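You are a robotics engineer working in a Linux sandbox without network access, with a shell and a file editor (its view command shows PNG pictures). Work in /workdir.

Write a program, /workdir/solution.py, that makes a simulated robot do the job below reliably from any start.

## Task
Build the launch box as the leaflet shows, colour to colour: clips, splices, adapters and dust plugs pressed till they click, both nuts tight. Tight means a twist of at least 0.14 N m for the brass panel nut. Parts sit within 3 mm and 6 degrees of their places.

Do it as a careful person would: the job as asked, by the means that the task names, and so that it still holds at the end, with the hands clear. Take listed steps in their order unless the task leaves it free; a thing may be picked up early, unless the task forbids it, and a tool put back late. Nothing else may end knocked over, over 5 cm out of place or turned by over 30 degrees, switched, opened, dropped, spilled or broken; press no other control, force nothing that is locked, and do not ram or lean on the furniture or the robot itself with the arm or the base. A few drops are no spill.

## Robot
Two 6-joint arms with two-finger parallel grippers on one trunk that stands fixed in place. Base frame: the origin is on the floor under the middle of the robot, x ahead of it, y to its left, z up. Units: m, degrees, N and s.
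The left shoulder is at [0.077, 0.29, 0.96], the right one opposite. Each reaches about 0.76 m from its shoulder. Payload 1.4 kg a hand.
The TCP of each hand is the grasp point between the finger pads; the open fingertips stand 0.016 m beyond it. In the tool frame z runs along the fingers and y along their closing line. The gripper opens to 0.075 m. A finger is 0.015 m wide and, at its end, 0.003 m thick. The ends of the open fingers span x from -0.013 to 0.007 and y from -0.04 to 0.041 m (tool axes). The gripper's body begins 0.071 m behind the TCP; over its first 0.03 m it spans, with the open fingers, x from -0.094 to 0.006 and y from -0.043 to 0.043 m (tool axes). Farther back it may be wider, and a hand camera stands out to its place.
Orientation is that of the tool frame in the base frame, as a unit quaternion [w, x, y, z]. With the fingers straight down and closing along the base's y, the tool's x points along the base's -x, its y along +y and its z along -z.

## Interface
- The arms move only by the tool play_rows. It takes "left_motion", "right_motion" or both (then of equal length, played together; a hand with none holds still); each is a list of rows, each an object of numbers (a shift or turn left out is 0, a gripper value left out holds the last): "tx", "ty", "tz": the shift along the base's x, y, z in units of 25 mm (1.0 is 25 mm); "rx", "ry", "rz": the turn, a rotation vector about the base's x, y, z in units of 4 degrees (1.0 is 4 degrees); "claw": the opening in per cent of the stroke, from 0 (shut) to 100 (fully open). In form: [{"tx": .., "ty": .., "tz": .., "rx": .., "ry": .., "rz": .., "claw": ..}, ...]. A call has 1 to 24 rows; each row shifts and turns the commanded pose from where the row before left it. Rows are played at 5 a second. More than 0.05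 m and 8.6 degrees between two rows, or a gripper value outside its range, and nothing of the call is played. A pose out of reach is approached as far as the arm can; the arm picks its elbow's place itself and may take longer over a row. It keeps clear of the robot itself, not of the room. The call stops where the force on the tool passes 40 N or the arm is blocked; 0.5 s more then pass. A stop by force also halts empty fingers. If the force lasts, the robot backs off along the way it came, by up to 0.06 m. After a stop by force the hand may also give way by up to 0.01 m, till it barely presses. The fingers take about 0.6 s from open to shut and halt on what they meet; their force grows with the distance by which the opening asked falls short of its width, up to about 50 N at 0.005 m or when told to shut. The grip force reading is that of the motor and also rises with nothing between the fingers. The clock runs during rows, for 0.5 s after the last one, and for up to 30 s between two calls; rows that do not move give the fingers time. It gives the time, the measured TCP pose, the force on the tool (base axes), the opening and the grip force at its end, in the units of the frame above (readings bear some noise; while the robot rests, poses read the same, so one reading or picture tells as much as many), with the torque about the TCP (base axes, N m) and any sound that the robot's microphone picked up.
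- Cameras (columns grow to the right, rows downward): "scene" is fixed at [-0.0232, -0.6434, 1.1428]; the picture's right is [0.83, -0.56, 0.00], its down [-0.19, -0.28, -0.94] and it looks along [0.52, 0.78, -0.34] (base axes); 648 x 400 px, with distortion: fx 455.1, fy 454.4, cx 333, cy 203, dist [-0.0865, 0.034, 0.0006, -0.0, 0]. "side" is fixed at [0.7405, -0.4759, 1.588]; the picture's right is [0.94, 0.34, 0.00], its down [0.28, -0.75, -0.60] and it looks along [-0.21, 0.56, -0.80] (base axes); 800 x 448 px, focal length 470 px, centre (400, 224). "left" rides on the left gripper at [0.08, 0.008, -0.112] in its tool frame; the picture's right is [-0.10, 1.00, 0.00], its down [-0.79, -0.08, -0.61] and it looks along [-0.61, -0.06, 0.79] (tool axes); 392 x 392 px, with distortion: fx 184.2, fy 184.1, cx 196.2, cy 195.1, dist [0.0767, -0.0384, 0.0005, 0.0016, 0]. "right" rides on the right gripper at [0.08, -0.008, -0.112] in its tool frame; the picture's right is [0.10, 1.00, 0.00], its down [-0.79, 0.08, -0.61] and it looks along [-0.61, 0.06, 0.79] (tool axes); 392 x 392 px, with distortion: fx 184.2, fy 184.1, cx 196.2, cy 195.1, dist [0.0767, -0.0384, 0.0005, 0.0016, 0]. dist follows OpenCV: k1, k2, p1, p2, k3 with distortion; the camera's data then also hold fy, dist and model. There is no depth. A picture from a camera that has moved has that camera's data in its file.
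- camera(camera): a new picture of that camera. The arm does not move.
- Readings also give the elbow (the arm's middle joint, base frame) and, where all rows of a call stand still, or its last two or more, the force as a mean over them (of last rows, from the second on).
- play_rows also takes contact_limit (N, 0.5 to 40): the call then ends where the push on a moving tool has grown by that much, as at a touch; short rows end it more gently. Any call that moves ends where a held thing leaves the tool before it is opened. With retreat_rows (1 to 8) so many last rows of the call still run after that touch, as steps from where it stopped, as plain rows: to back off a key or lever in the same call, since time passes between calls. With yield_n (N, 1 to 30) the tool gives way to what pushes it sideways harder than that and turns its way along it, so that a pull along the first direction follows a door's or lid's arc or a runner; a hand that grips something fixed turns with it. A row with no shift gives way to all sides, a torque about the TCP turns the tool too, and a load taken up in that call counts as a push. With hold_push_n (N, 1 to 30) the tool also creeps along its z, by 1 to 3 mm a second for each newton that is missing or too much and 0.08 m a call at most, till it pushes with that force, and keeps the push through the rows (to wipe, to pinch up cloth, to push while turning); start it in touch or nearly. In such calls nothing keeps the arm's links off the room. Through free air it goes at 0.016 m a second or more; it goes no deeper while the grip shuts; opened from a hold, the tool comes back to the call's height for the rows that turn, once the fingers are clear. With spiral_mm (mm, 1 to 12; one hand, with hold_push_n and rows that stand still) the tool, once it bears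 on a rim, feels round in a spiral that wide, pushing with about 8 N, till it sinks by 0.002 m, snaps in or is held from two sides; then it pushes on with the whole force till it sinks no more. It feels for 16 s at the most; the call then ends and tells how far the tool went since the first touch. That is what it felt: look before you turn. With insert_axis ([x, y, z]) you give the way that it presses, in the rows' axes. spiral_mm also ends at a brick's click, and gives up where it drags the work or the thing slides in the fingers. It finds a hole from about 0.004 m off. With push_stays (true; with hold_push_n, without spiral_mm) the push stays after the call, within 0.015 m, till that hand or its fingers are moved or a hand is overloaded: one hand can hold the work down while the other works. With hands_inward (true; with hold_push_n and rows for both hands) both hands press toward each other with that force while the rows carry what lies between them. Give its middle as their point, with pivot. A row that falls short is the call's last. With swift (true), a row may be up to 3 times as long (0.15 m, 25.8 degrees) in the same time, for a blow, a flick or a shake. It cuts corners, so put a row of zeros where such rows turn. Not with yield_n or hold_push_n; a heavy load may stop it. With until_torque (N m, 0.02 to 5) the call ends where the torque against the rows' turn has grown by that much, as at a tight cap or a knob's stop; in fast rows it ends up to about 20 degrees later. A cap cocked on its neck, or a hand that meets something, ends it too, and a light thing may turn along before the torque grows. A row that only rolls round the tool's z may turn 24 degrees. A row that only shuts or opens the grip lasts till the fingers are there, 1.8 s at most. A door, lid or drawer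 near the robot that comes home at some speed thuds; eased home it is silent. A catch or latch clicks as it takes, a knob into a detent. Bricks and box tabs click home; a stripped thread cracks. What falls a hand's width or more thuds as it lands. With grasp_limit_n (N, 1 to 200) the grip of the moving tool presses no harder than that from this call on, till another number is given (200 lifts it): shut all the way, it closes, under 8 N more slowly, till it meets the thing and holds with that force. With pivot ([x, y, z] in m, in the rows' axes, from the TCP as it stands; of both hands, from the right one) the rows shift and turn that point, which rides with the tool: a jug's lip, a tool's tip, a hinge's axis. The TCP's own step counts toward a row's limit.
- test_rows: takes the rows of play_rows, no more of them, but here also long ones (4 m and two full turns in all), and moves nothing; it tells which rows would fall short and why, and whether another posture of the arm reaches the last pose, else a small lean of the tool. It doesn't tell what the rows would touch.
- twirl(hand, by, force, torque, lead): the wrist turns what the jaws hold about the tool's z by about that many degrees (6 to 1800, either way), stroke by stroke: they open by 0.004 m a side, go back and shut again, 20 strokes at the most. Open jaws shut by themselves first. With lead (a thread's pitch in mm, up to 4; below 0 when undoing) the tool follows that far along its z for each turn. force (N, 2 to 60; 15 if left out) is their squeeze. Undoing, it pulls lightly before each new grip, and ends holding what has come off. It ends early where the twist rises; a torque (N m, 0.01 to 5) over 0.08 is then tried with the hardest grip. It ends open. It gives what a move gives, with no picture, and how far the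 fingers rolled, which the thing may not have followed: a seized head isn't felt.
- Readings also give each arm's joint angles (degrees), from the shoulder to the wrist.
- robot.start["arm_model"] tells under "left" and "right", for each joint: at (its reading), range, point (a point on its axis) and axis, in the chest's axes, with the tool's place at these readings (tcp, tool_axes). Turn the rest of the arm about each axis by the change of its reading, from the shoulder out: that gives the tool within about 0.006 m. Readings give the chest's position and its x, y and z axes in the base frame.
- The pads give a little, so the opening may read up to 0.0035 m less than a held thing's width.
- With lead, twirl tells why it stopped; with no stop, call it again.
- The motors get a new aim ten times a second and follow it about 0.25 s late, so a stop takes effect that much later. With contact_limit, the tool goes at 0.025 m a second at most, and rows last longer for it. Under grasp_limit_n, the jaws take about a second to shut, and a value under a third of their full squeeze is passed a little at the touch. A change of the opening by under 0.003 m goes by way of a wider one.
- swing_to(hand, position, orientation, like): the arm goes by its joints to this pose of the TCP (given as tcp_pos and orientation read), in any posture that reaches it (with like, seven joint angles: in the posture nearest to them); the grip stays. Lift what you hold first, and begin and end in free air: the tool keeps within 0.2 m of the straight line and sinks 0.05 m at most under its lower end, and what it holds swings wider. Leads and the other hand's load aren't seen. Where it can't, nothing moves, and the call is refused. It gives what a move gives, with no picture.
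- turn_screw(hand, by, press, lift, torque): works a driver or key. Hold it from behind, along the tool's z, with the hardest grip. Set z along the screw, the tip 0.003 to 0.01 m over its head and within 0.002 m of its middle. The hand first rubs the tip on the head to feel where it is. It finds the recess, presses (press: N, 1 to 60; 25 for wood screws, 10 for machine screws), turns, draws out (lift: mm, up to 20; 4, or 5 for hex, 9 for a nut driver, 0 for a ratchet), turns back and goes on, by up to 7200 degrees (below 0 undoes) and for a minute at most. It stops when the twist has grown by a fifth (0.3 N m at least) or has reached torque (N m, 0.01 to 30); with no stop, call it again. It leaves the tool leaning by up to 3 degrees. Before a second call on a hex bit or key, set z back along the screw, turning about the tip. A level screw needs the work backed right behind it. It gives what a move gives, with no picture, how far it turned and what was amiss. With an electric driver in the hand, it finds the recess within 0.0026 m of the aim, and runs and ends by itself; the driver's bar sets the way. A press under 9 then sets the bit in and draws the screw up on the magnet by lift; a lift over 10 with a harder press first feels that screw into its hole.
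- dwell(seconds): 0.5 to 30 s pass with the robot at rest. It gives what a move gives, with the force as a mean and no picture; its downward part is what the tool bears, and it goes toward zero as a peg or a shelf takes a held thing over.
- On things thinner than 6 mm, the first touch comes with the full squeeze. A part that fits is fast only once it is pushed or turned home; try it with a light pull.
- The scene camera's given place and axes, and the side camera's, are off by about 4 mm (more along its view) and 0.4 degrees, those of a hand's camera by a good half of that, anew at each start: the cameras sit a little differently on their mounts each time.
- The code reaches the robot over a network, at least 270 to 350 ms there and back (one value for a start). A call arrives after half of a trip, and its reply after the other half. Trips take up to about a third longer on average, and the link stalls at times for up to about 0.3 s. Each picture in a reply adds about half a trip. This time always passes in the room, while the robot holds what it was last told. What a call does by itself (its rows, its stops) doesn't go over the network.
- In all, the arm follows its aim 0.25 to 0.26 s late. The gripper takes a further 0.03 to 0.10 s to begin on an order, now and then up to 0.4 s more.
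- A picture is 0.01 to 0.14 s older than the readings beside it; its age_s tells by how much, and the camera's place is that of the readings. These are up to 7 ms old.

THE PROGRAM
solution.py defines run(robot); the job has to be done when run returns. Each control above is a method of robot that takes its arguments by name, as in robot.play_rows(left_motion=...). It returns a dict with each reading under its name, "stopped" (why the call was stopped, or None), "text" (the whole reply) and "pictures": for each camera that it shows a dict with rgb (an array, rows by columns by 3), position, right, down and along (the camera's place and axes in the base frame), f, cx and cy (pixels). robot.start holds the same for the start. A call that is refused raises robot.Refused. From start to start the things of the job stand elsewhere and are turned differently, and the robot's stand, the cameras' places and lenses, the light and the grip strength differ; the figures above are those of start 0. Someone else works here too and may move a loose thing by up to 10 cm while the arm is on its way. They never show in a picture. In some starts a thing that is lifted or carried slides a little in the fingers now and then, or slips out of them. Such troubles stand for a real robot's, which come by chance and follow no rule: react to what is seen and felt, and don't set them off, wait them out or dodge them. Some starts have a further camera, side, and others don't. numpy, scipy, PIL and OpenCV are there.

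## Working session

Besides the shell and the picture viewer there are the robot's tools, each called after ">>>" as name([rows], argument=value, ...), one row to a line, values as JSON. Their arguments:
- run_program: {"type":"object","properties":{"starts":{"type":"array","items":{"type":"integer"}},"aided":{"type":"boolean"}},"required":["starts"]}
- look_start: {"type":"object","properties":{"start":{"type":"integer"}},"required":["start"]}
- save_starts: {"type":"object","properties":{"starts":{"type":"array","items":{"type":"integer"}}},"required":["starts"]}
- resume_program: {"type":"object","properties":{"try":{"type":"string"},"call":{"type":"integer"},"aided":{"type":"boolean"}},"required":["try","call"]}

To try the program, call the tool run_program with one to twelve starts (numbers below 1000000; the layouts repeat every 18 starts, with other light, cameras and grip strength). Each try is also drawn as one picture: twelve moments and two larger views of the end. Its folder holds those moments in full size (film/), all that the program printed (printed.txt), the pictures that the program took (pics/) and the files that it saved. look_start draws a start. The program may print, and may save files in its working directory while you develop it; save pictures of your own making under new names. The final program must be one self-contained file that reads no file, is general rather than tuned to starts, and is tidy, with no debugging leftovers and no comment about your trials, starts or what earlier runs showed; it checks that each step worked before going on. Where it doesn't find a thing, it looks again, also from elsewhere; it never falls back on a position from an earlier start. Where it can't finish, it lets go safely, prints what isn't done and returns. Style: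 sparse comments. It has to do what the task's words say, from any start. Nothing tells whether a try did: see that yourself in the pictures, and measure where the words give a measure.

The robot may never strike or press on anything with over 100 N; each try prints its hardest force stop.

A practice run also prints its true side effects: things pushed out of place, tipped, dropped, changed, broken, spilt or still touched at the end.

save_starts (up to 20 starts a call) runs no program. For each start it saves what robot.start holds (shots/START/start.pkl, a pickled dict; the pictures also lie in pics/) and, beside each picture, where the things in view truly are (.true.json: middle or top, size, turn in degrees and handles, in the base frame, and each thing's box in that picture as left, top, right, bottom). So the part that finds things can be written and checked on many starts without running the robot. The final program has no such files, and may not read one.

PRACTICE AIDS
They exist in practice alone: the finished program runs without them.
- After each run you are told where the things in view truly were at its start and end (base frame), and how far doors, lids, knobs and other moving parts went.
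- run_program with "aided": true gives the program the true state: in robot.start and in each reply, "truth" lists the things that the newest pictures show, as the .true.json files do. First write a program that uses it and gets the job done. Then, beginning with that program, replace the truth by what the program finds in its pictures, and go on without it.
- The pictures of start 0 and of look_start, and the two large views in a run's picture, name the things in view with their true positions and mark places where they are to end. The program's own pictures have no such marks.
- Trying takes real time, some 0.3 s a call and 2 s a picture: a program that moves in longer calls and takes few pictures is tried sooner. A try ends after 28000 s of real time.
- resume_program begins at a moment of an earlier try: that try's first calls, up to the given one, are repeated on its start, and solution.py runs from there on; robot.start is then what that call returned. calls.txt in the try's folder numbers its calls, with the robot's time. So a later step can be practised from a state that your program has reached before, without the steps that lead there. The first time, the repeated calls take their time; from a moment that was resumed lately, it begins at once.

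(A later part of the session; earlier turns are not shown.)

```bash
cd /workdir; wc -l src/*.py; cat src/e_plan.py
```

```text
   190 src/a_geom.py
   468 src/b_vision.py
   392 src/c_arm.py
   452 src/d_world.py
   359 src/e_plan.py
   655 src/g_job.py
  2516 total
# ---------------------------------------------------------------- where to look from and how to get there

def viewpoints(bench, arm, target, distances, unlike=None):
    """Poses from which the hand camera sees the target clear of the hand, the best first."""
    ahead, options = bearing(target - arm.base), []
    for turn, pitch, gaze, distance in itertools.product(rad([0, -45, 45, -90, 90]), rad(range(-20, 51, 10)),
                                                         rad([2, 16]), distances):
        R = downward(ahead + turn, pitch)
        sight = R @ [-np.sin(gaze), 0, np.cos(gaze)]
        T = pose(R, target - distance * sight - R @ arm.camera[:3, 3])
        q = inverse(arm.side, T)
        angle = np.pi if unlike is None else norm(aligning(sight, unit(target - unlike.T[:3, 3])))
        if slack(q) > 6 and q[2] > rad(34) and T[2, 3] > TABLE + 0.06 and angle > rad(12):
            cost = distance / 0.05 + (np.arccos(-sight[2]) / rad(22)) ** 2 + abs(q - arm.q).max() / rad(100)
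            options.append((cost + max(0.0, 28 - np.degrees(angle)) / 2, T))
    for _, T in sorted(options, key=lambda o: o[0]):
        X = apply(T, hand_points(STROKE))
        if (slack(arm.solve(T)) > 2 and all(clearance(X, t, 0.03) > 0.025 for t in bench.things)
                and bench.in_plain_sight(apply(T, arm.camera[:3, 3]), target, 0.012)):
            yield T


def calibration_poses(arm, target, count, rng):
    """Poses with widely different wrist angles that all show the target."""
    out = []
    for _ in range(20000):
        R = rot(rad(rng.normal(0, 16, 3)) * [1, 1, 0]) @ downward(rng.uniform(-np.pi, np.pi))
        sight = R @ arm.camera[:3, :3] @ unit(np.array([rng.uniform(-0.5, 0.5), rng.uniform(-0.65, -0.25), 1]))
        T = pose(R, target - rng.uniform(0.2, 0.3) * sight - R @ arm.camera[:3, 3])
        q = inverse(arm.side, T)
        if slack(q) > 10 and q[2] > rad(42) and R[2, 2] < -0.75 and 0.86 < T[2, 3] < 0.97 and 0.3 < T[0, 3] < 0.62:
            out.append((q[5], T))
            if len(out) == 5 * count:
                break
    return [T for _, T in sorted(out, key=lambda o: o[0] * np.sign(0.01 - arm.q[5]))[2::5]]


def outline(thing):
    """Points all over a thing's underside, in its own frame."""
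    if thing.kind in SHAPE:
        return thing.form.hull
    x, y = (np.linspace(-s / 2, s / 2, int(s / 0.02) + 2) for s in thing.form.size[:2])
    return np.array(list(itertools.product(x, y, [0.0])))


def route(bench, arm, goal, opening):
    """Joint vectors that lead to the goal over everything on the table."""
    end = arm.solve(goal)
    if slack(end) < 0:
        raise Trouble('a pose is out of reach')
    X = hand_points(opening)[::3]
    if arm.load:
        X = np.r_[X, apply(arm.load.local, outline(arm.load))]

    def line(a, b):
        return list(np.linspace(a, b, int(abs((b - a) / rad([5, 6, 8, 8, 10, 20])).max()) + 2))

    def farthest(path):
        return max(apply(arm.tool_at(q, 0), X)[:, 0].max() for q in path)

    path = line(arm.q, end)
    if farthest(path) > max(0.67, farthest([arm.q, end]) + 0.01):
        via = np.r_[(arm.q[0] + end[0]) / 2, rad([40, 90, 50]), (arm.q[4:] + end[4:]) / 2]
        path = min(path, line(arm.q, via) + line(via, end)[1:], key=farthest)
    lifts = []
    for q in path:
        Y = apply(arm.tool_at(q, 0), X)
        floor = np.full(len(Y), TABLE + (0.11 if bench.case.local is None else 0.05))
        if bench.case.local is not None and not bench.case.held:
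            floor[bench.case.spacing(Y) < 0.035] = TABLE + (0.1 if bench.shut else 0.08)
        lifts.append(max(0.0, (floor + (0.012 if arm.weight else 0) - Y[:, 2]).max()))
    stops = []
    for i, q in enumerate(path):
        lift = max(lifts[max(i - 1, 0):i + 2])
        high = inverse(arm.side, shifted(forward(arm.side, q), UP * lift))
        stops.append(high if slack(high) > 1 else q + FREE[1] * lift / tool_jacobian(arm.side, q)[2, 1])
    return stops + [end]


# ---------------------------------------------------------------- the leaflet's steps

Step = namedtuple('Step', 'name kind hue frame seat')
# How far above its seat a part first meets it, and how far off it may be then (mm).
ENTRY = dict(spool=26.2, clip=7.8, splice=3, panel=8, nut=5.5, adapter=11, plug=7.6)
PLAY = dict(spool=0.9, clip=1.0, splice=1.5, panel=1.0, nut=1.6, adapter=0.7, plug=0.7)
STROKE_START, STROKE_ANGLE, THREAD = rad(-97), rad(205), rad(1530)


def leaflet():
    def at(xy, z):
        return pose(p=np.array([*xy, z]) * MM)

    return ([Step(f'{k} spool', 'spool', CLASS[k], 'case', at(xy, 4)) for k, xy in HUBS.items()]
            + [Step(f'clip on the {k} spool', 'clip', RED, 'case', at(xy, 30.5)) for k, xy in HUBS.items()]
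            + [Step(f'splice {i + 1}', 'splice', PURPLE, 'case', at(xy, 16.5)) for i, xy in enumerate(CRADLES)]
            + [Step('panel', 'panel', None, 'case', at((0, 0), LEDGE))]
            + [Step(f'nut {i + 1}', 'nut', WARM, 'case', at(xy, 52.5)) for i, xy in enumerate(STUDS)]
            + [Step(f'{k} adapter', 'adapter', CLASS[k], 'panel', at(xy, -9)) for k, xy in PORTS.items()]
            + [Step(f'{k} dust plug', 'plug', CLASS[k], 'panel', at(xy, 9)) for k, xy in PORTS.items()])


STEPS = leaflet()
PANEL_STEP = next(s for s in STEPS if s.kind == 'panel')


# ---------------------------------------------------------------- grasps and places

# Where the fingertips go (mm), the axis along which they close (None: any), width, length and a cost.
Hold = namedtuple('Hold', 'point axis width length cost')
HOLDS = dict(
    spool=[Hold((0, 0, 16), None, 56, 0, 0)],
    clip=[Hold((0, 0, 4), None, 23.7, 0, 0)],
    nut=[Hold((0, 0, 8), None, 21.2, 0, 0)],
    splice=[Hold((x, 0, 2), 1, 6.1, 25, abs(x) / 3) for x in (0, -9, 9)] + [Hold((0, 0, 1.5), 0, 37.8, 6, 3)],
    adapter=[Hold((0, 0, 16), 1, 11.2, 13, 0), Hold((0, 0, 17), 0, 13.1, 11, 1)],
    plug=[Hold((0, 0, 12), 1, 5.7, 11, 0), Hold((0, 0, 12), 0, 11.3, 6, 1.5)],
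    panel=[Hold((0, 14, 12), 1, 13.3, 0, 0), Hold((0, 14, 16), 0, 65, 0, 2)],
    case=[Hold((0, y, 32), 1, 3, 0, 0) for y in (-66.5, 66.5)] + [Hold((x, 14, 32), 0, 3, 0, 1) for x in (-101.5, 101.5)])
SCRAPING = 30
LYING_HOLD = dict(spool=13, clip=6, nut=12, splice=3, adapter=21, plug=16)
Grasp = namedtuple('Grasp', 'cost tool grip opening width blocker')
Move = namedtuple('Move', 'cost arm grasp goal')


def hand_at(point, yaw, pitch, roll=0.0):
    """The tool's pose that has the pads over a point and their lowest corner level with it."""
    R = downward(yaw, pitch) @ rot_z(roll)
    T = pose(R, point - R @ [np.interp(pitch, rad([-25, 0, 20, 55]), [-5, -1, 2, 11]) * MM, 0, TIP])
    return shifted(T, UP * (point[2] - apply(T, [[-5 * MM, 0, TIP], [6 * MM, 0, TIP]])[:, 2].min()))


def lowness(tool):
    """A cost for the nearness of the hand's body and camera to the table."""
    height = (BODY @ tool[2, :3]).min() + tool[2, 3] - TABLE
    return 4 * max(0.0, 1 - height / 0.012) ** 2 if height > MM else np.inf


def crowding(things, tool, opening):
    """A cost for the hand's nearness to things, and the loose part that is in its way."""
    fingers, body = np.split(apply(tool, hand_points(opening)), [len(FINGER_PAIR)])
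    cost, blocker = 0.0 if fingers[:, 2].min() > TABLE + 0.5 * MM else np.inf, None
    for thing in things:
        over = np.maximum(thing.spacing(body), body[:, 2] - thing.hull[:, 2].max()).min()
        room = min(clearance(fingers, thing, 8 * MM), over - 2 * MM)
        cost += 6 * (1 - max(room, 0) / (8 * MM)) ** 2
        if room < 0.5 * MM and thing.kind == 'tray':
            cost += SCRAPING
        elif room < 0.5 * MM:
            if thing.on or thing.kind not in SHAPE:
                return np.inf, None
            cost, blocker = cost + 20, thing
    return cost, blocker


def attitudes(thing, distance, square):
    """The pitches and rolls of the hand to try, each with how far short of the hold it may stop."""
    if square and thing.kind in SHAPE:
        return [(0.0, 0.0, 0.0)]
    if distance < 0.66:
        pitches = [0, 10, 20, 28, 36, 43, 48, 53] + [-20, -30, -38] * int(tilt_of(thing.T) > rad(20))
        return itertools.product(rad(pitches), [0.0], [0.0])
    rolls = [0, -18, 18, -35, 35] if thing.kind in SHAPE else [0]
    return itertools.product(rad([40, 45, 49, 52, 54, 56, 58, 60, 62]), rad(rolls), np.arange(4) * 3 * MM)


def grasps(bench, arm, thing, count, square=False):
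    """The cheapest ways to pick a thing up. Square ones close on its faces, a part's with an upright hand."""
    T, small, tilt, options = thing.T, thing.kind in SHAPE, tilt_of(thing.T), []
    for hold in HOLDS[thing.kind][:1 if square and small else None]:
        perched = thing.kind == 'splice' and not thing.grounded
        point, skews = apply(T, np.array(hold.point) * MM), rad([0, -15, 15, -30, 30] if small and not square else [0])
        if tilt > rad(150) and thing.kind == 'adapter':
            point = apply(T, UP * 9 * MM)
        elif tilt > rad(20):
            point = apply(T, np.array([hold.point[0], 0, LYING_HOLD[thing.kind]]) * MM)
            point[2] = max(point[2] - 4 * MM, TABLE + thing.lift + 1.5 * MM)
        point, out = point - UP * 2.5 * MM * perched, (point - arm.base) * [1, 1, 0]
        if hold.axis is not None:
            axes = [T[:3, hold.axis]]
        elif np.sin(tilt) > 0.3:
            axes = [unit(np.cross(UP, T[:3, 2]))]
        else:
            axes, skews = [rot_z(bearing(out) + a)[:, 1] for a in rad(range(0, 180, 15))], [0]
        for axis, side, skew in itertools.product(axes, (-1, 1), skews):
            yaw = bearing(axis) - side * np.pi / 2 + skew
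            if norm(out) > 0.66 and abs(wrap(yaw - bearing(out))) > rad(50) or norm(out) > 0.76:
                continue
            for pitch, roll, short in attitudes(thing, norm(out), square):
                tool = hand_at(point - short * unit(out), yaw, pitch, roll)
                turn = aligning(side * axis, tool[:3, 1])
                cost = hold.cost + 15 * (perched and hold.axis == 1) + (norm(turn) / rad(15)) ** 2 + (pitch / rad(35)) ** 2 + arm.strain(tool) + lowness(tool)
                cost += (short / MM / (2.7 if small else 5)) ** 2 + 5 * sum(apart(tool, F, 8 * MM, 25) < 1 for F in thing.failed)
                if cost < np.inf and norm(turn) < rad(42):
                    span = (hold.width + hold.length * np.sin(norm(turn))) * MM
                    options.append((cost, tool, inv(tool) @ turned(T, turn, point), span, hold.width * MM))
    others = [t for t in bench.things if t is not thing and (t.kind != 'tray' or thing.lift < 3 * MM)]
    found = []
    for cost, tool, grip, span, width in sorted(options, key=lambda o: o[0])[:3 * count]:
        cost += 8 * (small and not bench.in_plain_sight(apply(tool, arm.camera[:3, 3]), thing.centre, 8 * MM))
        for opening, extra in ((min(span + 0.016, STROKE), 0), (min(span + 0.009, STROKE), 2)):
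            near, blocker = crowding(others, tool, opening)
            if near < (SCRAPING if square else np.inf) and clearance(apply(tool, hand_points(opening)), thing, MM) > 0.5 * MM:
                found.append(Grasp(cost + near + extra, tool, grip, opening, width, blocker))
            if near < 2:
                break
    return sorted(found, key=lambda g: g.cost)[:count]


def pinched(part, tool, grip):
    """A part's pose once the fingers have turned and drawn it into line."""
    T, closing = part.T, tool[:3, 1]
    turn = aligning(T[:3, :3] @ grip[1, :3], closing)
    if not part.form.lathed or norm(turn) > rad(10):
        T = turned(T, turn, apply(tool, [0, 0, TIP]))
    return shifted(T, closing * (closing @ (tool @ grip - T)[:3, 3]))


def seating(bench, arm, step, grip, width):
    """The cost of the best way round for a part in its seat, and that pose in the seat's frame."""
    F, thing = getattr(bench, step.frame).T, FORM[step.kind]
    turns = [0] if step.kind == 'panel' else range(0, 360, 10 if thing.lathed else 180)
    fitted = [t for t in bench.frames + bench.on_show() if not t.held and t.kind != step.kind or t.on is bench.panel]
    options = []
    for seat in (step.seat @ pose(rot_z(rad(a))) for a in turns):
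        tool = F @ seat @ inv(grip)
        cost = arm.strain(tool) + arm.strain(shifted(tool, UP * (ENTRY[step.kind] * MM + 0.03)))
        if cost < np.inf:
            roll = inverse(arm.side, inv(arm.trunk()) @ tool)[5] - arm.rig.x[5]
            if step.kind == 'nut':
                cost = ((roll - STROKE_START) / rad(5)) ** 2
            else:
                cost += 2 * np.exp(-(roll / rad(35)) ** 2) + norm((apply(tool, arm.camera[:3, 3]) - F[:3, 3])[:2]) / 0.06
            options.append((cost, seat, tool))
    best = np.inf, None
    for cost, seat, tool in sorted(options, key=lambda o: o[0]):
        if cost < best[0]:
            best = min(best, (cost + crowding(fitted, tool, width + 8 * MM)[0], seat), key=lambda o: o[0])
    return best


def direct(bench, arm, thing, step):
    """The best grasp with which the thing can go straight into its seat, or None."""
    if thing.kind in SHAPE and (tilt_of(thing.T) > rad(6) or thing.lift > 3 * MM or not thing.grounded):
        return None
    options = grasps(bench, arm, thing, 1 if thing.kind in SHAPE else 20, square=True)
    options = [g._replace(cost=g.cost + seating(bench, arm, step, g.grip, g.width)[0]) for g in options
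               if -g.tool[2, 2] > np.cos(rad(40))]
    return min((g for g in options if g.cost < np.inf), key=lambda g: g.cost, default=None)


def places(bench, thing, rng, aside):
    """Random places for a thing, as x, y and yaw, with their costs; those of a part are for its middle."""
    base, small, count = shoulder('left'), thing.kind in SHAPE, 4000
    radius, ahead, yaw = rng.uniform([0.33, rad(-65), -np.pi], [0.62, rad(45), np.pi], (count, 3)).T
    if thing is bench.case:
        radius, ahead = rng.uniform([0.37, rad(-35)], [0.44, rad(35)], (count, 2)).T
        yaw = ahead + rng.choice([-0.5, 0.5], count) * np.pi + rng.normal(0, rad(15), count)
    xy = base[:2] + radius[:, None] * np.c_[np.cos(ahead), np.sin(ahead)]

    def laid_out(X):
        Z = (xy @ [1, 1j])[:, None] + np.exp(1j * yaw)[:, None] * (X[:, :2] @ [1, 1j])
        return np.dstack([Z.real, Z.imag, np.full(Z.shape, TABLE)])

    X, girth = (laid_out(np.zeros((1, 3))), thing.girth) if small else (laid_out(outline(thing)), 0.0)
    cost = np.where(bench.from_edge(X).min(1) < girth + (0.035 if small else 0.012), np.inf, 0.0)
    for other in bench.things + bench.reserved:
        if other is not thing and not other.on:
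            room = other.spacing(X).min(1) - girth
            movable = not small and not thing.held and (other.kind in SHAPE or other is bench.panel)
            cost += np.where(room > 0.015, 0, (12 if other is bench.panel else 3) if movable else np.inf)
            cost += np.clip(1 - room / (0.055 if other is bench.case else 0.04), 0, 1) ** 2 * (5 if small else 1.5)
    if thing is bench.case:
        seats = np.array([s.seat[:3, 3] for s in STEPS])
        reach = norm((laid_out(seats) - base)[..., :2], axis=2)
        cost += np.exp((reach.max(1) - 0.445) / 0.008) + np.exp((0.345 - reach.min(1)) / 0.008)
        cost += np.clip(0.22 - xy[:, 1], 0, None) / 0.04
    elif small:
        cost += np.where(radius < 0.45, ((radius - 0.39) / 0.06) ** 2, 8 + 30 * (radius - 0.45))
        cost += 3 * (aside & (xy[:, 1] < 0.35))
    else:
        cost += ((radius - 0.48) / 0.1) ** 2
    order = np.argsort(cost)[:min(np.isfinite(cost).sum(), 1200)]
    return np.c_[xy, yaw][order], cost[order]


def levelled(tool):
    """The tool turned so that its closing line is level."""
    return turned(tool, aligning(tool[:3, 1], unit(tool[:3, 1] * [1, 1, 0])), tool[:3, 3])


def tiltings(thing, tool, grip):
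    """Turns about the closing line that are worth making before a thing is set down, each with a cost."""
    T, axis = tool @ grip, tool[:3, 1]
    lean = np.arctan2(np.cross(UP, T[:3, 2]) @ axis, T[2, 2])
    if abs(T[:3, 2] @ axis) > 0.5:
        return [(0.0, 30)]
    if abs(lean) < rad(20):
        return [(-lean, 0)]
    across = abs(np.cross(axis, T[:3, 2]) @ T[:3, :3])[:2]
    tipping = min(np.arctan2(across @ thing.form.half[0, :2], thing.form.middle[2]), rad(40))
    out = [(np.sign(lean) * share * tipping - lean, 5 * share ** 2) for share in (0, 0.3, 0.6)]
    return out + [(-np.sign(lean) * rad(75), 14 + across @ thing.form.size[:2] / 0.004) if abs(lean) > rad(135) else (0.0, 15)]


def prospect(bench, worker, thing, goal):
    """A cost for what remains to be done with a thing once it stands at the goal."""
    kept = thing.local, thing.on, thing.grounded
    thing.local, thing.on, thing.grounded = goal, None, True
    if thing.kind in SHAPE:
        thing.local = flat(goal[0, 3], goal[1, 3], yaw_of(goal))
        cost = min([8.0] + [0.5 * g.cost for g in grasps(bench, worker, thing, 1, square=True)])
    else:
        grasp = bench.panel.local is not None and not bench.shut and direct(bench, worker, bench.panel, PANEL_STEP)
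        cost = min(0.3 * grasp.cost if grasp else np.inf, 5 if thing is bench.case else 14)
    thing.local, thing.on, thing.grounded = kept
    return cost


def transfer(bench, worker, holds, thing, rng, aside=False):
    """The best Move for a thing, by a random search over holds (an arm and a grasp) and places."""
    spots, costs = places(bench, thing, rng, aside)
    ways = sorted(((g.cost + extra, arm, g, rot(level[:3, 1] * turn) @ (level @ g.grip)[:3, :3], extra < 10)
                   for arm, g in holds for level in [levelled(g.tool)] for turn, extra in tiltings(thing, level, g.grip)),
                  key=lambda w: w[0])
    others = [t for t in bench.things if t is not thing and (thing.kind in SHAPE or t.kind not in SHAPE)]
    best, looks = Move(np.inf, None, None, None), 0
    for u, v in rng.random((4000 if ways and len(spots) else 0, 2)):
        cost, arm, grasp, R, upright = ways[int(len(ways) * u ** 1.5)]
        i = int(len(spots) * v ** 2.5)
        cost += costs[i] * (1 if upright else 0.2)
        if cost >= best.cost or looks > 40:
            continue
        R = rot_z(spots[i, 2] - bearing(R[:, 0] if upright else R[:, 2])) @ R
        goal = pose(R, np.r_[spots[i, :2] - (R @ thing.form.middle)[:2], TABLE - (thing.form.hull @ R[2]).min()])
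        drop = max(0.0, TABLE + 1.1 * MM - apply(goal @ inv(grasp.grip), hand_points(grasp.width + 0.012))[:, 2].min())
        goal = shifted(goal, UP * drop)
        tool = goal @ inv(grasp.grip)
        cost += arm.strain(tool) + lowness(tool) + drop / MM
        if not upright:
            home = arm.base - goal[:3, 3]
            cost += (wrap(spots[i, 2] - bearing(home)) / rad(30)) ** 2 + ((norm(home[:2]) - 0.46) / 0.06) ** 2
        if cost < best.cost:
            cost += arm.strain(shifted(tool, UP * 0.04)) + crowding(others, tool, grasp.width + 0.012)[0]
        if cost < best.cost and upright:
            cost, looks = cost + prospect(bench, worker, thing, goal), looks + 1
        if cost < best.cost:
            best = Move(cost, arm, grasp, goal)
    if best.arm is None:
        raise Trouble(f'no way to move the {thing.kind}')
    return best


def next_offset(tried, play):
    """The offset most likely to find a hole that was missed at those tried (mm)."""
    grid = np.mgrid[-3:3.1:0.25, -3:3.1:0.25].reshape(2, -1).T
    belief = (1 + norm(grid, axis=1) ** 2 / 2) ** -2.5
    for miss in tried:
        belief *= 1 - 0.9 * np.exp(-(norm(grid - miss, axis=1) / play) ** 4)
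    return grid[np.argmax(np.exp(-(norm(grid[:, None] - grid, axis=2) / play) ** 2) @ belief)]
```

```bash
cd /workdir; cat src/g_job.py | head -420
```

```text
# ---------------------------------------------------------------- the job

NEWTONS = dict(case=6.0, panel=2.0)
CLOSE_UP, OVERVIEW = (0.18, 0.22, 0.27, 0.32), (0.28, 0.32)
POISE = 7 * MM
TIGHT = 0.18
FINE = dict(joints=(0, 3, 4, 5), later=(1,))
UNSTEADY = np.repeat([5 * MM, rad(3)], 3)
CLICKING = ('clip', 'splice', 'adapter', 'plug')


def tolerances(shift, tilt, yaw):
    return 1 / np.r_[[shift * MM] * 3, rad([tilt, tilt, yaw])]


class Job:
    """The left arm fits all parts; the right one brings those that lie out of its reach."""

    def __init__(self, robot):
        self.rig, self.bench = Rig(), Bench()
        self.left, self.right = Arm(robot, 'left', self.rig), Arm(robot, 'right', self.rig)
        self.active, self.unsure = None, False
        self.todo, self.fitted = list(STEPS), {}
        self.rng = np.random.default_rng(0)

    # ------------------------------------------------------------ moving about and looking

    def park(self, arm):
        rest = READY - FREE[0] * SIGN[arm.side] * rad(50)
        arm.sweep(route(self.bench, arm, arm.tool_at(rest, 0), STROKE), STROKE)

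    def travel(self, arm, goal, opening=None):
        if self.active is not arm:
            self.park(self.left if arm is self.right else self.right)
            self.active = arm
        stops = route(self.bench, arm, goal, max(arm.width, opening or 0))
        sag = (arm.lag - arm.stiction)[:, 0]
        arm.sweep([q + sag for q in stops], opening, 0.03 if arm.load else 0.045)

    def look_at(self, arm, target, distances=CLOSE_UP, unlike=None):
        for T in viewpoints(self.bench, arm, target, distances, unlike):
            self.travel(arm, T, STROKE)
            return arm.look()
        return None

    def arms_for(self, X):
        return sorted((self.left, self.right), key=lambda a: norm(X - a.base) - 0.1 * (a is self.left and norm(X - a.base) < 0.62))

    def scan(self, arm):
        """Views that between them show the arm's side of the table twice."""
        X = CELLS[::4, ::4].reshape(-1, 3)
        X = X[(abs(X[:, 0] - 0.52) < 0.23) & (abs(X[:, 1] - 0.13) < 0.55) & (SIGN[arm.side] * (X[:, 1] - 0.04) < 0)]
        need, near = np.full(len(X), 2), np.exp(-(norm(X[:, None] - X, axis=2) / 0.1) ** 2)
        for _ in range(14):
            gain = (need > 0) * (near @ np.maximum(need, 0))
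            if gain.max() < 5:
                return
            target = X[np.argmax(gain * self.rng.uniform(0.8, 1, len(X)) / (0.5 + norm(X - arm.tool[:3, 3], axis=1)))]
            view = self.look_at(arm, target, OVERVIEW)
            need[norm(X - target, axis=1) < 0.03] = 0
            if view:
                yield view
                eye, view.hidden = view.T[:3, 3], grown(view.hand, 10)
                need -= view.shows(view.pixel(X), 12) & (norm(X - eye, axis=1) < 0.38) & self.bench.open_to(eye, X, 0.02)

    def calibrate(self, arm, count):
        views, taken = [], 0
        for _ in range(3):
            for T in calibration_poses(arm, self.bench.case.centre, max(count - taken, 2), self.rng):
                self.travel(arm, T, STROKE)
                views.append(arm.look())
                taken += self.bench.calibrate(views[-1])
            if taken >= count - 1:
                return views
        raise Trouble(f'the {arm.side} hand does not see the case well')

    def survey(self):
        bench, views = self.bench, []
        for arm in (self.left, self.right):
            for view in self.scan(arm):
                bench.calibrate(view)
                views.append(view)
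            if bench.case.local is not None:
                views += self.calibrate(arm, 7)
        if len(bench.frames) < 2:
            raise Trouble('the case or the panel is not to be seen')
        for view in views:
            view.arm.locate(view)
        for frame in bench.frames:
            frame.put(self.rig.place(frame.kind))
        bench.chart(views)
        for view in views:
            bench.notice(view)

    def search(self):
        """Looks over the whole table again, pausing after each view."""
        self.bench.strays = []
        for arm in sorted((self.left, self.right), key=lambda a: a is not self.active):
            for view in self.scan(arm):
                for frame in self.bench.frames[1 if self.bench.shut else 0:]:
                    self.bench.track(view, frame, least=200)
                self.bench.notice(view)
                yield view

    def locate(self, frame):
        """Takes a good look at case or panel; returns its pose as seen."""
        tried = np.full(3, np.inf)
        for _ in itertools.chain([None], self.search(), self.search()):
            if norm(frame.centre - tried) > 0.01:
                arm, view, tried = self.arms_for(frame.centre)[0], None, frame.centre
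                top = max(f.hull[:, 2].max() for f in self.bench.frames if f.spacing(frame.centre) < 0)
                for _ in range(3):
                    view = self.look_at(arm, np.r_[frame.centre[:2], top], (0.22, 0.27, 0.32), view)
                    T = view and self.bench.track(view, frame)
                    if T is not None:
                        self.bench.notice(view)
                        return T
        raise Trouble(f'the {frame.kind} is not to be seen')

    def inspect(self, part):
        """Takes two close looks at a part and its neighbours; forgets it if it is not there."""
        bench, centre = self.bench, part.centre
        for arm in self.arms_for(centre):
            first = self.look_at(arm, centre)
            second = first and self.look_at(arm, centre, unlike=first)
            if second:
                for view in (first, second):
                    bench.notice(view)
                if part in bench.parts and bench.identify(part, [first, second]):
                    for other in bench.loose:
                        if not other.known and other.spacing(part.centre) < part.girth + 0.035:
                            bench.identify(other, [first, second])
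                    return True
                break
        if part in bench.parts:
            bench.parts.remove(part)
            if second and bench.blob_of(second, part):
                bench.strays.append((part.hue, centre))
        return False

    def find(self, step):
        bench = self.bench
        if step.kind == 'panel':
            self.locate(bench.panel)
            return bench.panel
        for searches in range(3):
            for _ in self.search() if searches else [None]:
                for _ in range(8):
                    likely = [p for p in bench.loose if p.hue == step.hue and p.doubt(step.kind) < 4 + 2 * searches]
                    if not likely:
                        break
                    part = min(likely, key=lambda p: p.doubt(step.kind) + 3 * norm(p.centre - self.left.base))
                    if self.inspect(part) and part.kind == step.kind:
                        return part
            for part in bench.loose:
                part.known &= part.hue != step.hue or not searches
        raise Trouble(f'no loose {step.kind} of that colour is to be seen')

    # ------------------------------------------------------------ picking and placing

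    def line_up(self, arm, goal):
        if arm.q[2] < rad(80):
            arm.relax()
        arm.settle(goal, weight=tolerances(0.7, 1.5, 2), tolerance=1.3, tries=3, **FINE)

    def lower(self, arm, goal):
        """From poised to the goal; returns how far above it the hand has stayed."""
        self.line_up(arm, goal)
        for most in (0.03, 8 * MM, 4 * MM):
            height = arm.tool[2, 3] - goal[2, 3]
            if height < -1.5 * MM or 0.9 * MM < height < most:
                arm.dip(height - 0.2 * MM)
        return arm.tool[2, 3] - goal[2, 3]

    def land(self, arm, goal):
        """From poised to a goal at which hand or load should meet the table; tells whether it was felt."""
        self.line_up(arm, goal)
        return arm.touch_down([np.clip(arm.tool[2, 3] - goal[2, 3], 0, 0.02) + 2 * MM, 3.5 * MM])

    def poise(self, arm, goal, grip=np.eye(4)):
        """Brings the hand to where a dip ends at the goal."""
        above = arm.above(goal @ inv(grip), POISE)
        arm.glide(above)
        arm.settle(above @ grip, grip, tolerances(3, 4, 6), tries=3)

    def sight(self, arm, thing):
        """Corrects a thing's pose by a new look, which must show it about where it was."""
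        before, view = thing.T, arm.look()
        if thing.kind in SHAPE:
            hidden = not self.bench.in_plain_sight(view.T[:3, 3], thing.centre, 4 * MM)
            seen = hidden or self.bench.correct(view, thing) or view.steepness(thing.centre) < 0.22
        else:
            seen = self.bench.track(view, thing, least=60) is not None
        if not seen or apart(before, thing.T, 0.012, 15) > 1:
            self.bench.notice(view)
            raise Trouble(f'the {thing.kind} is not where it was')

    def rise(self, arm, height=0.035):
        goal = shifted(arm.tool, UP * min(height, TABLE + 0.13 - arm.tool[2, 3]))
        if goal[2, 3] - arm.tool[2, 3] > 5 * MM:
            arm.glide(goal, free_air=False)
        if goal[2, 3] - arm.tool[2, 3] > 0.012:
            arm.dip(arm.tool[2, 3] - goal[2, 3])
        arm.clear = True

    def approach(self, arm, thing, tool, opening):
        """Poises the hand over a thing, looking twice on the way; returns the tool's pose, corrected."""
        relative, tips = inv(thing.T) @ tool, apply(tool, [[0, y * opening / 2, TIP] for y in (-1, 0, 1)])
        near = [t for t in self.bench.things if t is thing or t.spacing(tips).min() < 0.018]
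        over = max(t.hull[:, 2].max() for t in near) + 0.018 - tips[1, 2]
        hover = shifted(tool, UP * over)
        self.travel(arm, hover if arm.strain(hover) < np.inf else arm.above(tool, over), opening)
        self.sight(arm, thing)
        goal = arm.within_reach(thing.T @ relative)
        if abs(gap(arm.tool, goal)[:3] @ goal[:3, 1]) > 2.5 * MM or len(near) > 1:
            arm.glide(shifted(goal, UP * over))
        self.poise(arm, goal)
        self.sight(arm, thing)
        return arm.within_reach(thing.T @ relative)

    def close_on(self, arm, thing, grasp):
        thing.failed.append(grasp.tool)
        goal = self.approach(arm, thing, grasp.tool, grasp.opening)
        tips = apply(goal, hand_points(grasp.opening)[:len(FINGER_PAIR)])[:, 2].min() - TABLE - thing.lift
        if thing.grounded and tips < 2.5 * MM:
            landed = self.land(arm, shifted(goal, -UP * tips))
            stay = arm.tool[2, 3] - goal[2, 3]
        else:
            landed, stay = False, self.lower(arm, goal)
        if stay > 3.5 * MM:
            raise Trouble(f'the fingers do not get down beside the {thing.kind}')
        if landed:
            thing.put(shifted(thing.T, UP * (stay + tips)))
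        else:
            arm.settle(goal, weight=tolerances(1.5, 90, 4), tries=1, joints=(0, 5))
            arm.relax()
        arm.grip(0, grasp_limit_n=35 if thing.kind in SHAPE else 200)
        widths = [hold.width * MM for hold in HOLDS[thing.kind] if hold.width * MM < grasp.opening]
        if not max(0.5 * min(widths), min(widths) - 6 * MM) < arm.width < max(widths) + 4 * MM:
            raise Trouble(f'the fingers have missed the {thing.kind}')
        thing.failed = []

    def take(self, arm, thing, grasp):
        self.close_on(arm, thing, grasp)
        view = arm.look()
        if thing.kind in SHAPE:
            thing.put(pinched(thing, arm.tool, grasp.grip))
            if view.steepness(thing.centre) > 0.3:
                self.bench.correct(view, thing, turning=arm.width > 0.03)
        else:
            self.bench.track(view, thing, least=60, search=False)
        thing.origin, thing.local, thing.on = thing.T, inv(arm.tool) @ thing.T, arm
        thing.depth = self.depth_in_hand(view, thing)
        arm.load, arm.weight, arm.held_width = thing, NEWTONS.get(thing.kind, 0.0), arm.width
        self.rise(arm)
        self.feel(arm)

    def feel(self, arm):
        if arm.width < 0.5 * arm.held_width:
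            raise Trouble(f'the {arm.load.kind} has slipped out')

    def let_go(self, arm, by):
        arm.relax()
        arm.grip(min(arm.width + by, STROKE))
        self.rise(arm)

    def release(self, arm, on=None, local=None):
        """Opens the hand and lifts it off; the load stays where it is, or in its seat on a frame."""
        thing = arm.load
        thing.local, thing.on = thing.T if on is None else local, on
        arm.load, arm.weight = None, 0.0
        self.let_go(arm, 0.008 if on else 0.012)

    def depth_in_hand(self, view, part):
        """How far along the tool's z the view has a held part; nan if it is not made out."""
        kept = part.local
        seen = part.kind in SHAPE and self.bench.refit(view, part, rise=3, turns=[])
        depth, part.local = apply(part.local, part.form.middle)[2], kept
        return depth if seen else np.nan

    def set_down(self, arm, goal):
        bench, thing = self.bench, arm.load
        tool = goal @ inv(thing.local)
        self.travel(arm, shifted(tool, UP * 0.04))
        self.feel(arm)
        bench.notice(arm.look())
        footprint = apply(goal, outline(thing))
        if any(t.spacing(footprint).min() < 4 * MM for t in bench.loose):
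            raise Trouble(f'the place for the {thing.kind} is not free')
        tool = shifted(tool, UP * (TABLE - apply(tool, np.r_[apply(thing.local, thing.form.hull), FINGER_PAIR, BODY])[:, 2].min()))
        arm.glide(arm.above(tool, POISE), free_air=not arm.weight)
        if arm.weight:
            arm.weight = 0.0
            arm.glide(tool, free_air=False)
        self.land(arm, tool)
        self.release(arm)
        thing.put(flat(*thing.T[:2, 3], yaw_of(thing.T)) if tilt_of(thing.T) < rad(25) else shifted(thing.T, -UP * thing.lift))

    def make_way(self, thing, grasp):
        """Moves a part that lies on the thing or hinders the grasp; tells whether there was one."""
        riders = [p for p in self.bench.loose if p is not thing and p.known and p.lift > thing.lift + 4 * MM
                  and clearance(p.centre[None] - UP * (p.centre[2] - TABLE - p.lift), thing, 0.01) < 6 * MM]
        other = riders[0] if riders else grasp.blocker
        if other and self.inspect(other):
            self.shift(other, aside=True, patient=False)
        return other is not None

    def shift(self, thing, aside=False, patient=True):
        """Sets a thing down where the left arm can work with it; a patient shift first clears the way."""
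        bench = self.bench
        holds = [(arm, g) for arm in (self.left, self.right) for g in grasps(bench, arm, thing, 40)]
        move = transfer(bench, self.left, holds, thing, self.rng, aside)
        if patient and self.make_way(thing, move.grasp):
            return
        if thing.kind not in SHAPE:
            relative = inv(thing.T) @ move.grasp.tool
            self.clear(Thing('place', T=move.goal, form=thing.form), thing)
            move = move._replace(grasp=move.grasp._replace(tool=thing.T @ relative))
        self.take(move.arm, thing, move.grasp)
        self.set_down(move.arm, move.goal)
        if thing.kind not in SHAPE and apply(self.locate(thing), outline(thing))[:, 2].max() > TABLE + 8 * MM:
            with bench.keeping_off(Thing('place', T=thing.T, form=thing.form)) as place:
                self.shift(thing)
            bench.notice(self.look_at(self.left, place.centre, OVERVIEW) or self.left.look())

    def clear(self, place, owner):
        bench = self.bench
        with bench.keeping_off(place):
            for _ in range(12):
                blocking = [t for t in bench.loose + [bench.panel] if t is not owner and not t.on
                            and place.spacing(apply(t.T, outline(t))).min() < 0.012]
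                if not blocking:
                    return
                if blocking[0] is bench.panel:
                    self.locate(bench.panel)
                if blocking[0] is bench.panel or self.inspect(blocking[0]):
                    self.shift(blocking[0], aside=True)
        raise Trouble(f'no place can be cleared for the {owner.kind}')

    def slide_case(self):
        """Slides the shut case back within reach by the panel's handle."""
        bench, arm, case = self.bench, self.left, self.bench.case
        spots, costs = places(bench, case, self.rng, False)
        costs += norm(spots[:, :2] - case.T[:2, 3], axis=1) / 0.01 + abs(wrap(spots[:, 2] - yaw_of(case.T))) / rad(5)
        goal = flat(*spots[costs.argmin()])
        self.clear(Thing('place', T=goal, form=CASE), case)
        self.locate(case)
        options = [(g.cost + arm.strain(goal @ inv(case.T) @ g.tool), g) for g in grasps(bench, arm, bench.panel, 20, True)]
        if not options:
            raise Trouble('the handle is out of reach')
        self.close_on(arm, bench.panel, min(options, key=lambda o: o[0])[1])
        grip = inv(arm.tool) @ case.T
        aim = goal @ inv(grip)
        for _ in range(6):
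            arm.glide(aim, 0.005, False)
            miss = (goal - arm.tool @ grip)[:3, 3] * [1, 1, 0]
            if norm(miss) < 5 * MM:
                break
            aim = shifted(aim, miss * min(1.0, 0.015 / norm(miss)))
        case.put(flat(*(arm.tool @ grip)[:2, 3], yaw_of(arm.tool @ grip)))
        self.let_go(arm, 0.012)

    def case_at_hand(self):
        seats = apply(self.bench.case.T, [s.seat[:3, 3] for s in self.todo])
        reach = norm((seats - self.left.base)[:, :2], axis=1)
        return abs(reach - 0.395).max() < (0.085 if self.bench.shut else 0.07)

    def bring_case(self):
        bench = self.bench
        self.locate(bench.case)
        for _ in range(4):
            if self.case_at_hand():
                return
            if bench.shut:
                self.slide_case()
            else:
                self.shift(bench.case)
            self.locate(bench.case)
        raise Trouble('the case does not get within reach')

    def prepare(self):
        """Brings the case to hand and calibrates the left arm there."""
        self.bring_case()
        for frame in self.bench.frames:
            self.rig.reset(frame.kind, frame.T)
        for view in self.calibrate(self.left, 5):
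            self.bench.notice(view)

    def fetch(self, step):
        """Gets the step's part into the left hand, held so that it can go into its seat."""
        bench, arm = self.bench, self.left
        for _ in range(9):
            thing = self.find(step)
            grasp = direct(bench, arm, thing, step)
            if grasp is None:
                self.shift(thing)
            elif not self.make_way(thing, grasp):
                if thing is bench.panel:
                    self.travel(arm, shifted(bench.case.T @ step.seat @ inv(grasp.grip), UP * 0.035), STROKE)
                    self.seat_frame(bench.case)
                return self.take(arm, thing, grasp)
        raise Trouble(f'the {step.kind} does not get within reach')

    # ------------------------------------------------------------ fitting

    def seat_frame(self, frame, view=None):
        """The pose of case or panel as the left hand sees it from where it is."""
        arm = self.left
        if arm.load is self.bench.panel:
            M, score, _ = self.bench.spot(view or arm.look(), arm.load, [3 * MM] * 3 + [rad(3)] * 3, 60, False)
            if score < 0.58:
                raise Trouble('the panel has moved in the fingers')
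            arm.load.local = arm.mount() @ M
            return frame.T
        before = frame.T
        F = self.bench.track(view or arm.look(), frame, least=60)
        if F is None or apart(before, F, 0.02, 12) > 1:
            raise Trouble(f'the {frame.kind} is not where it was')
        return F
```

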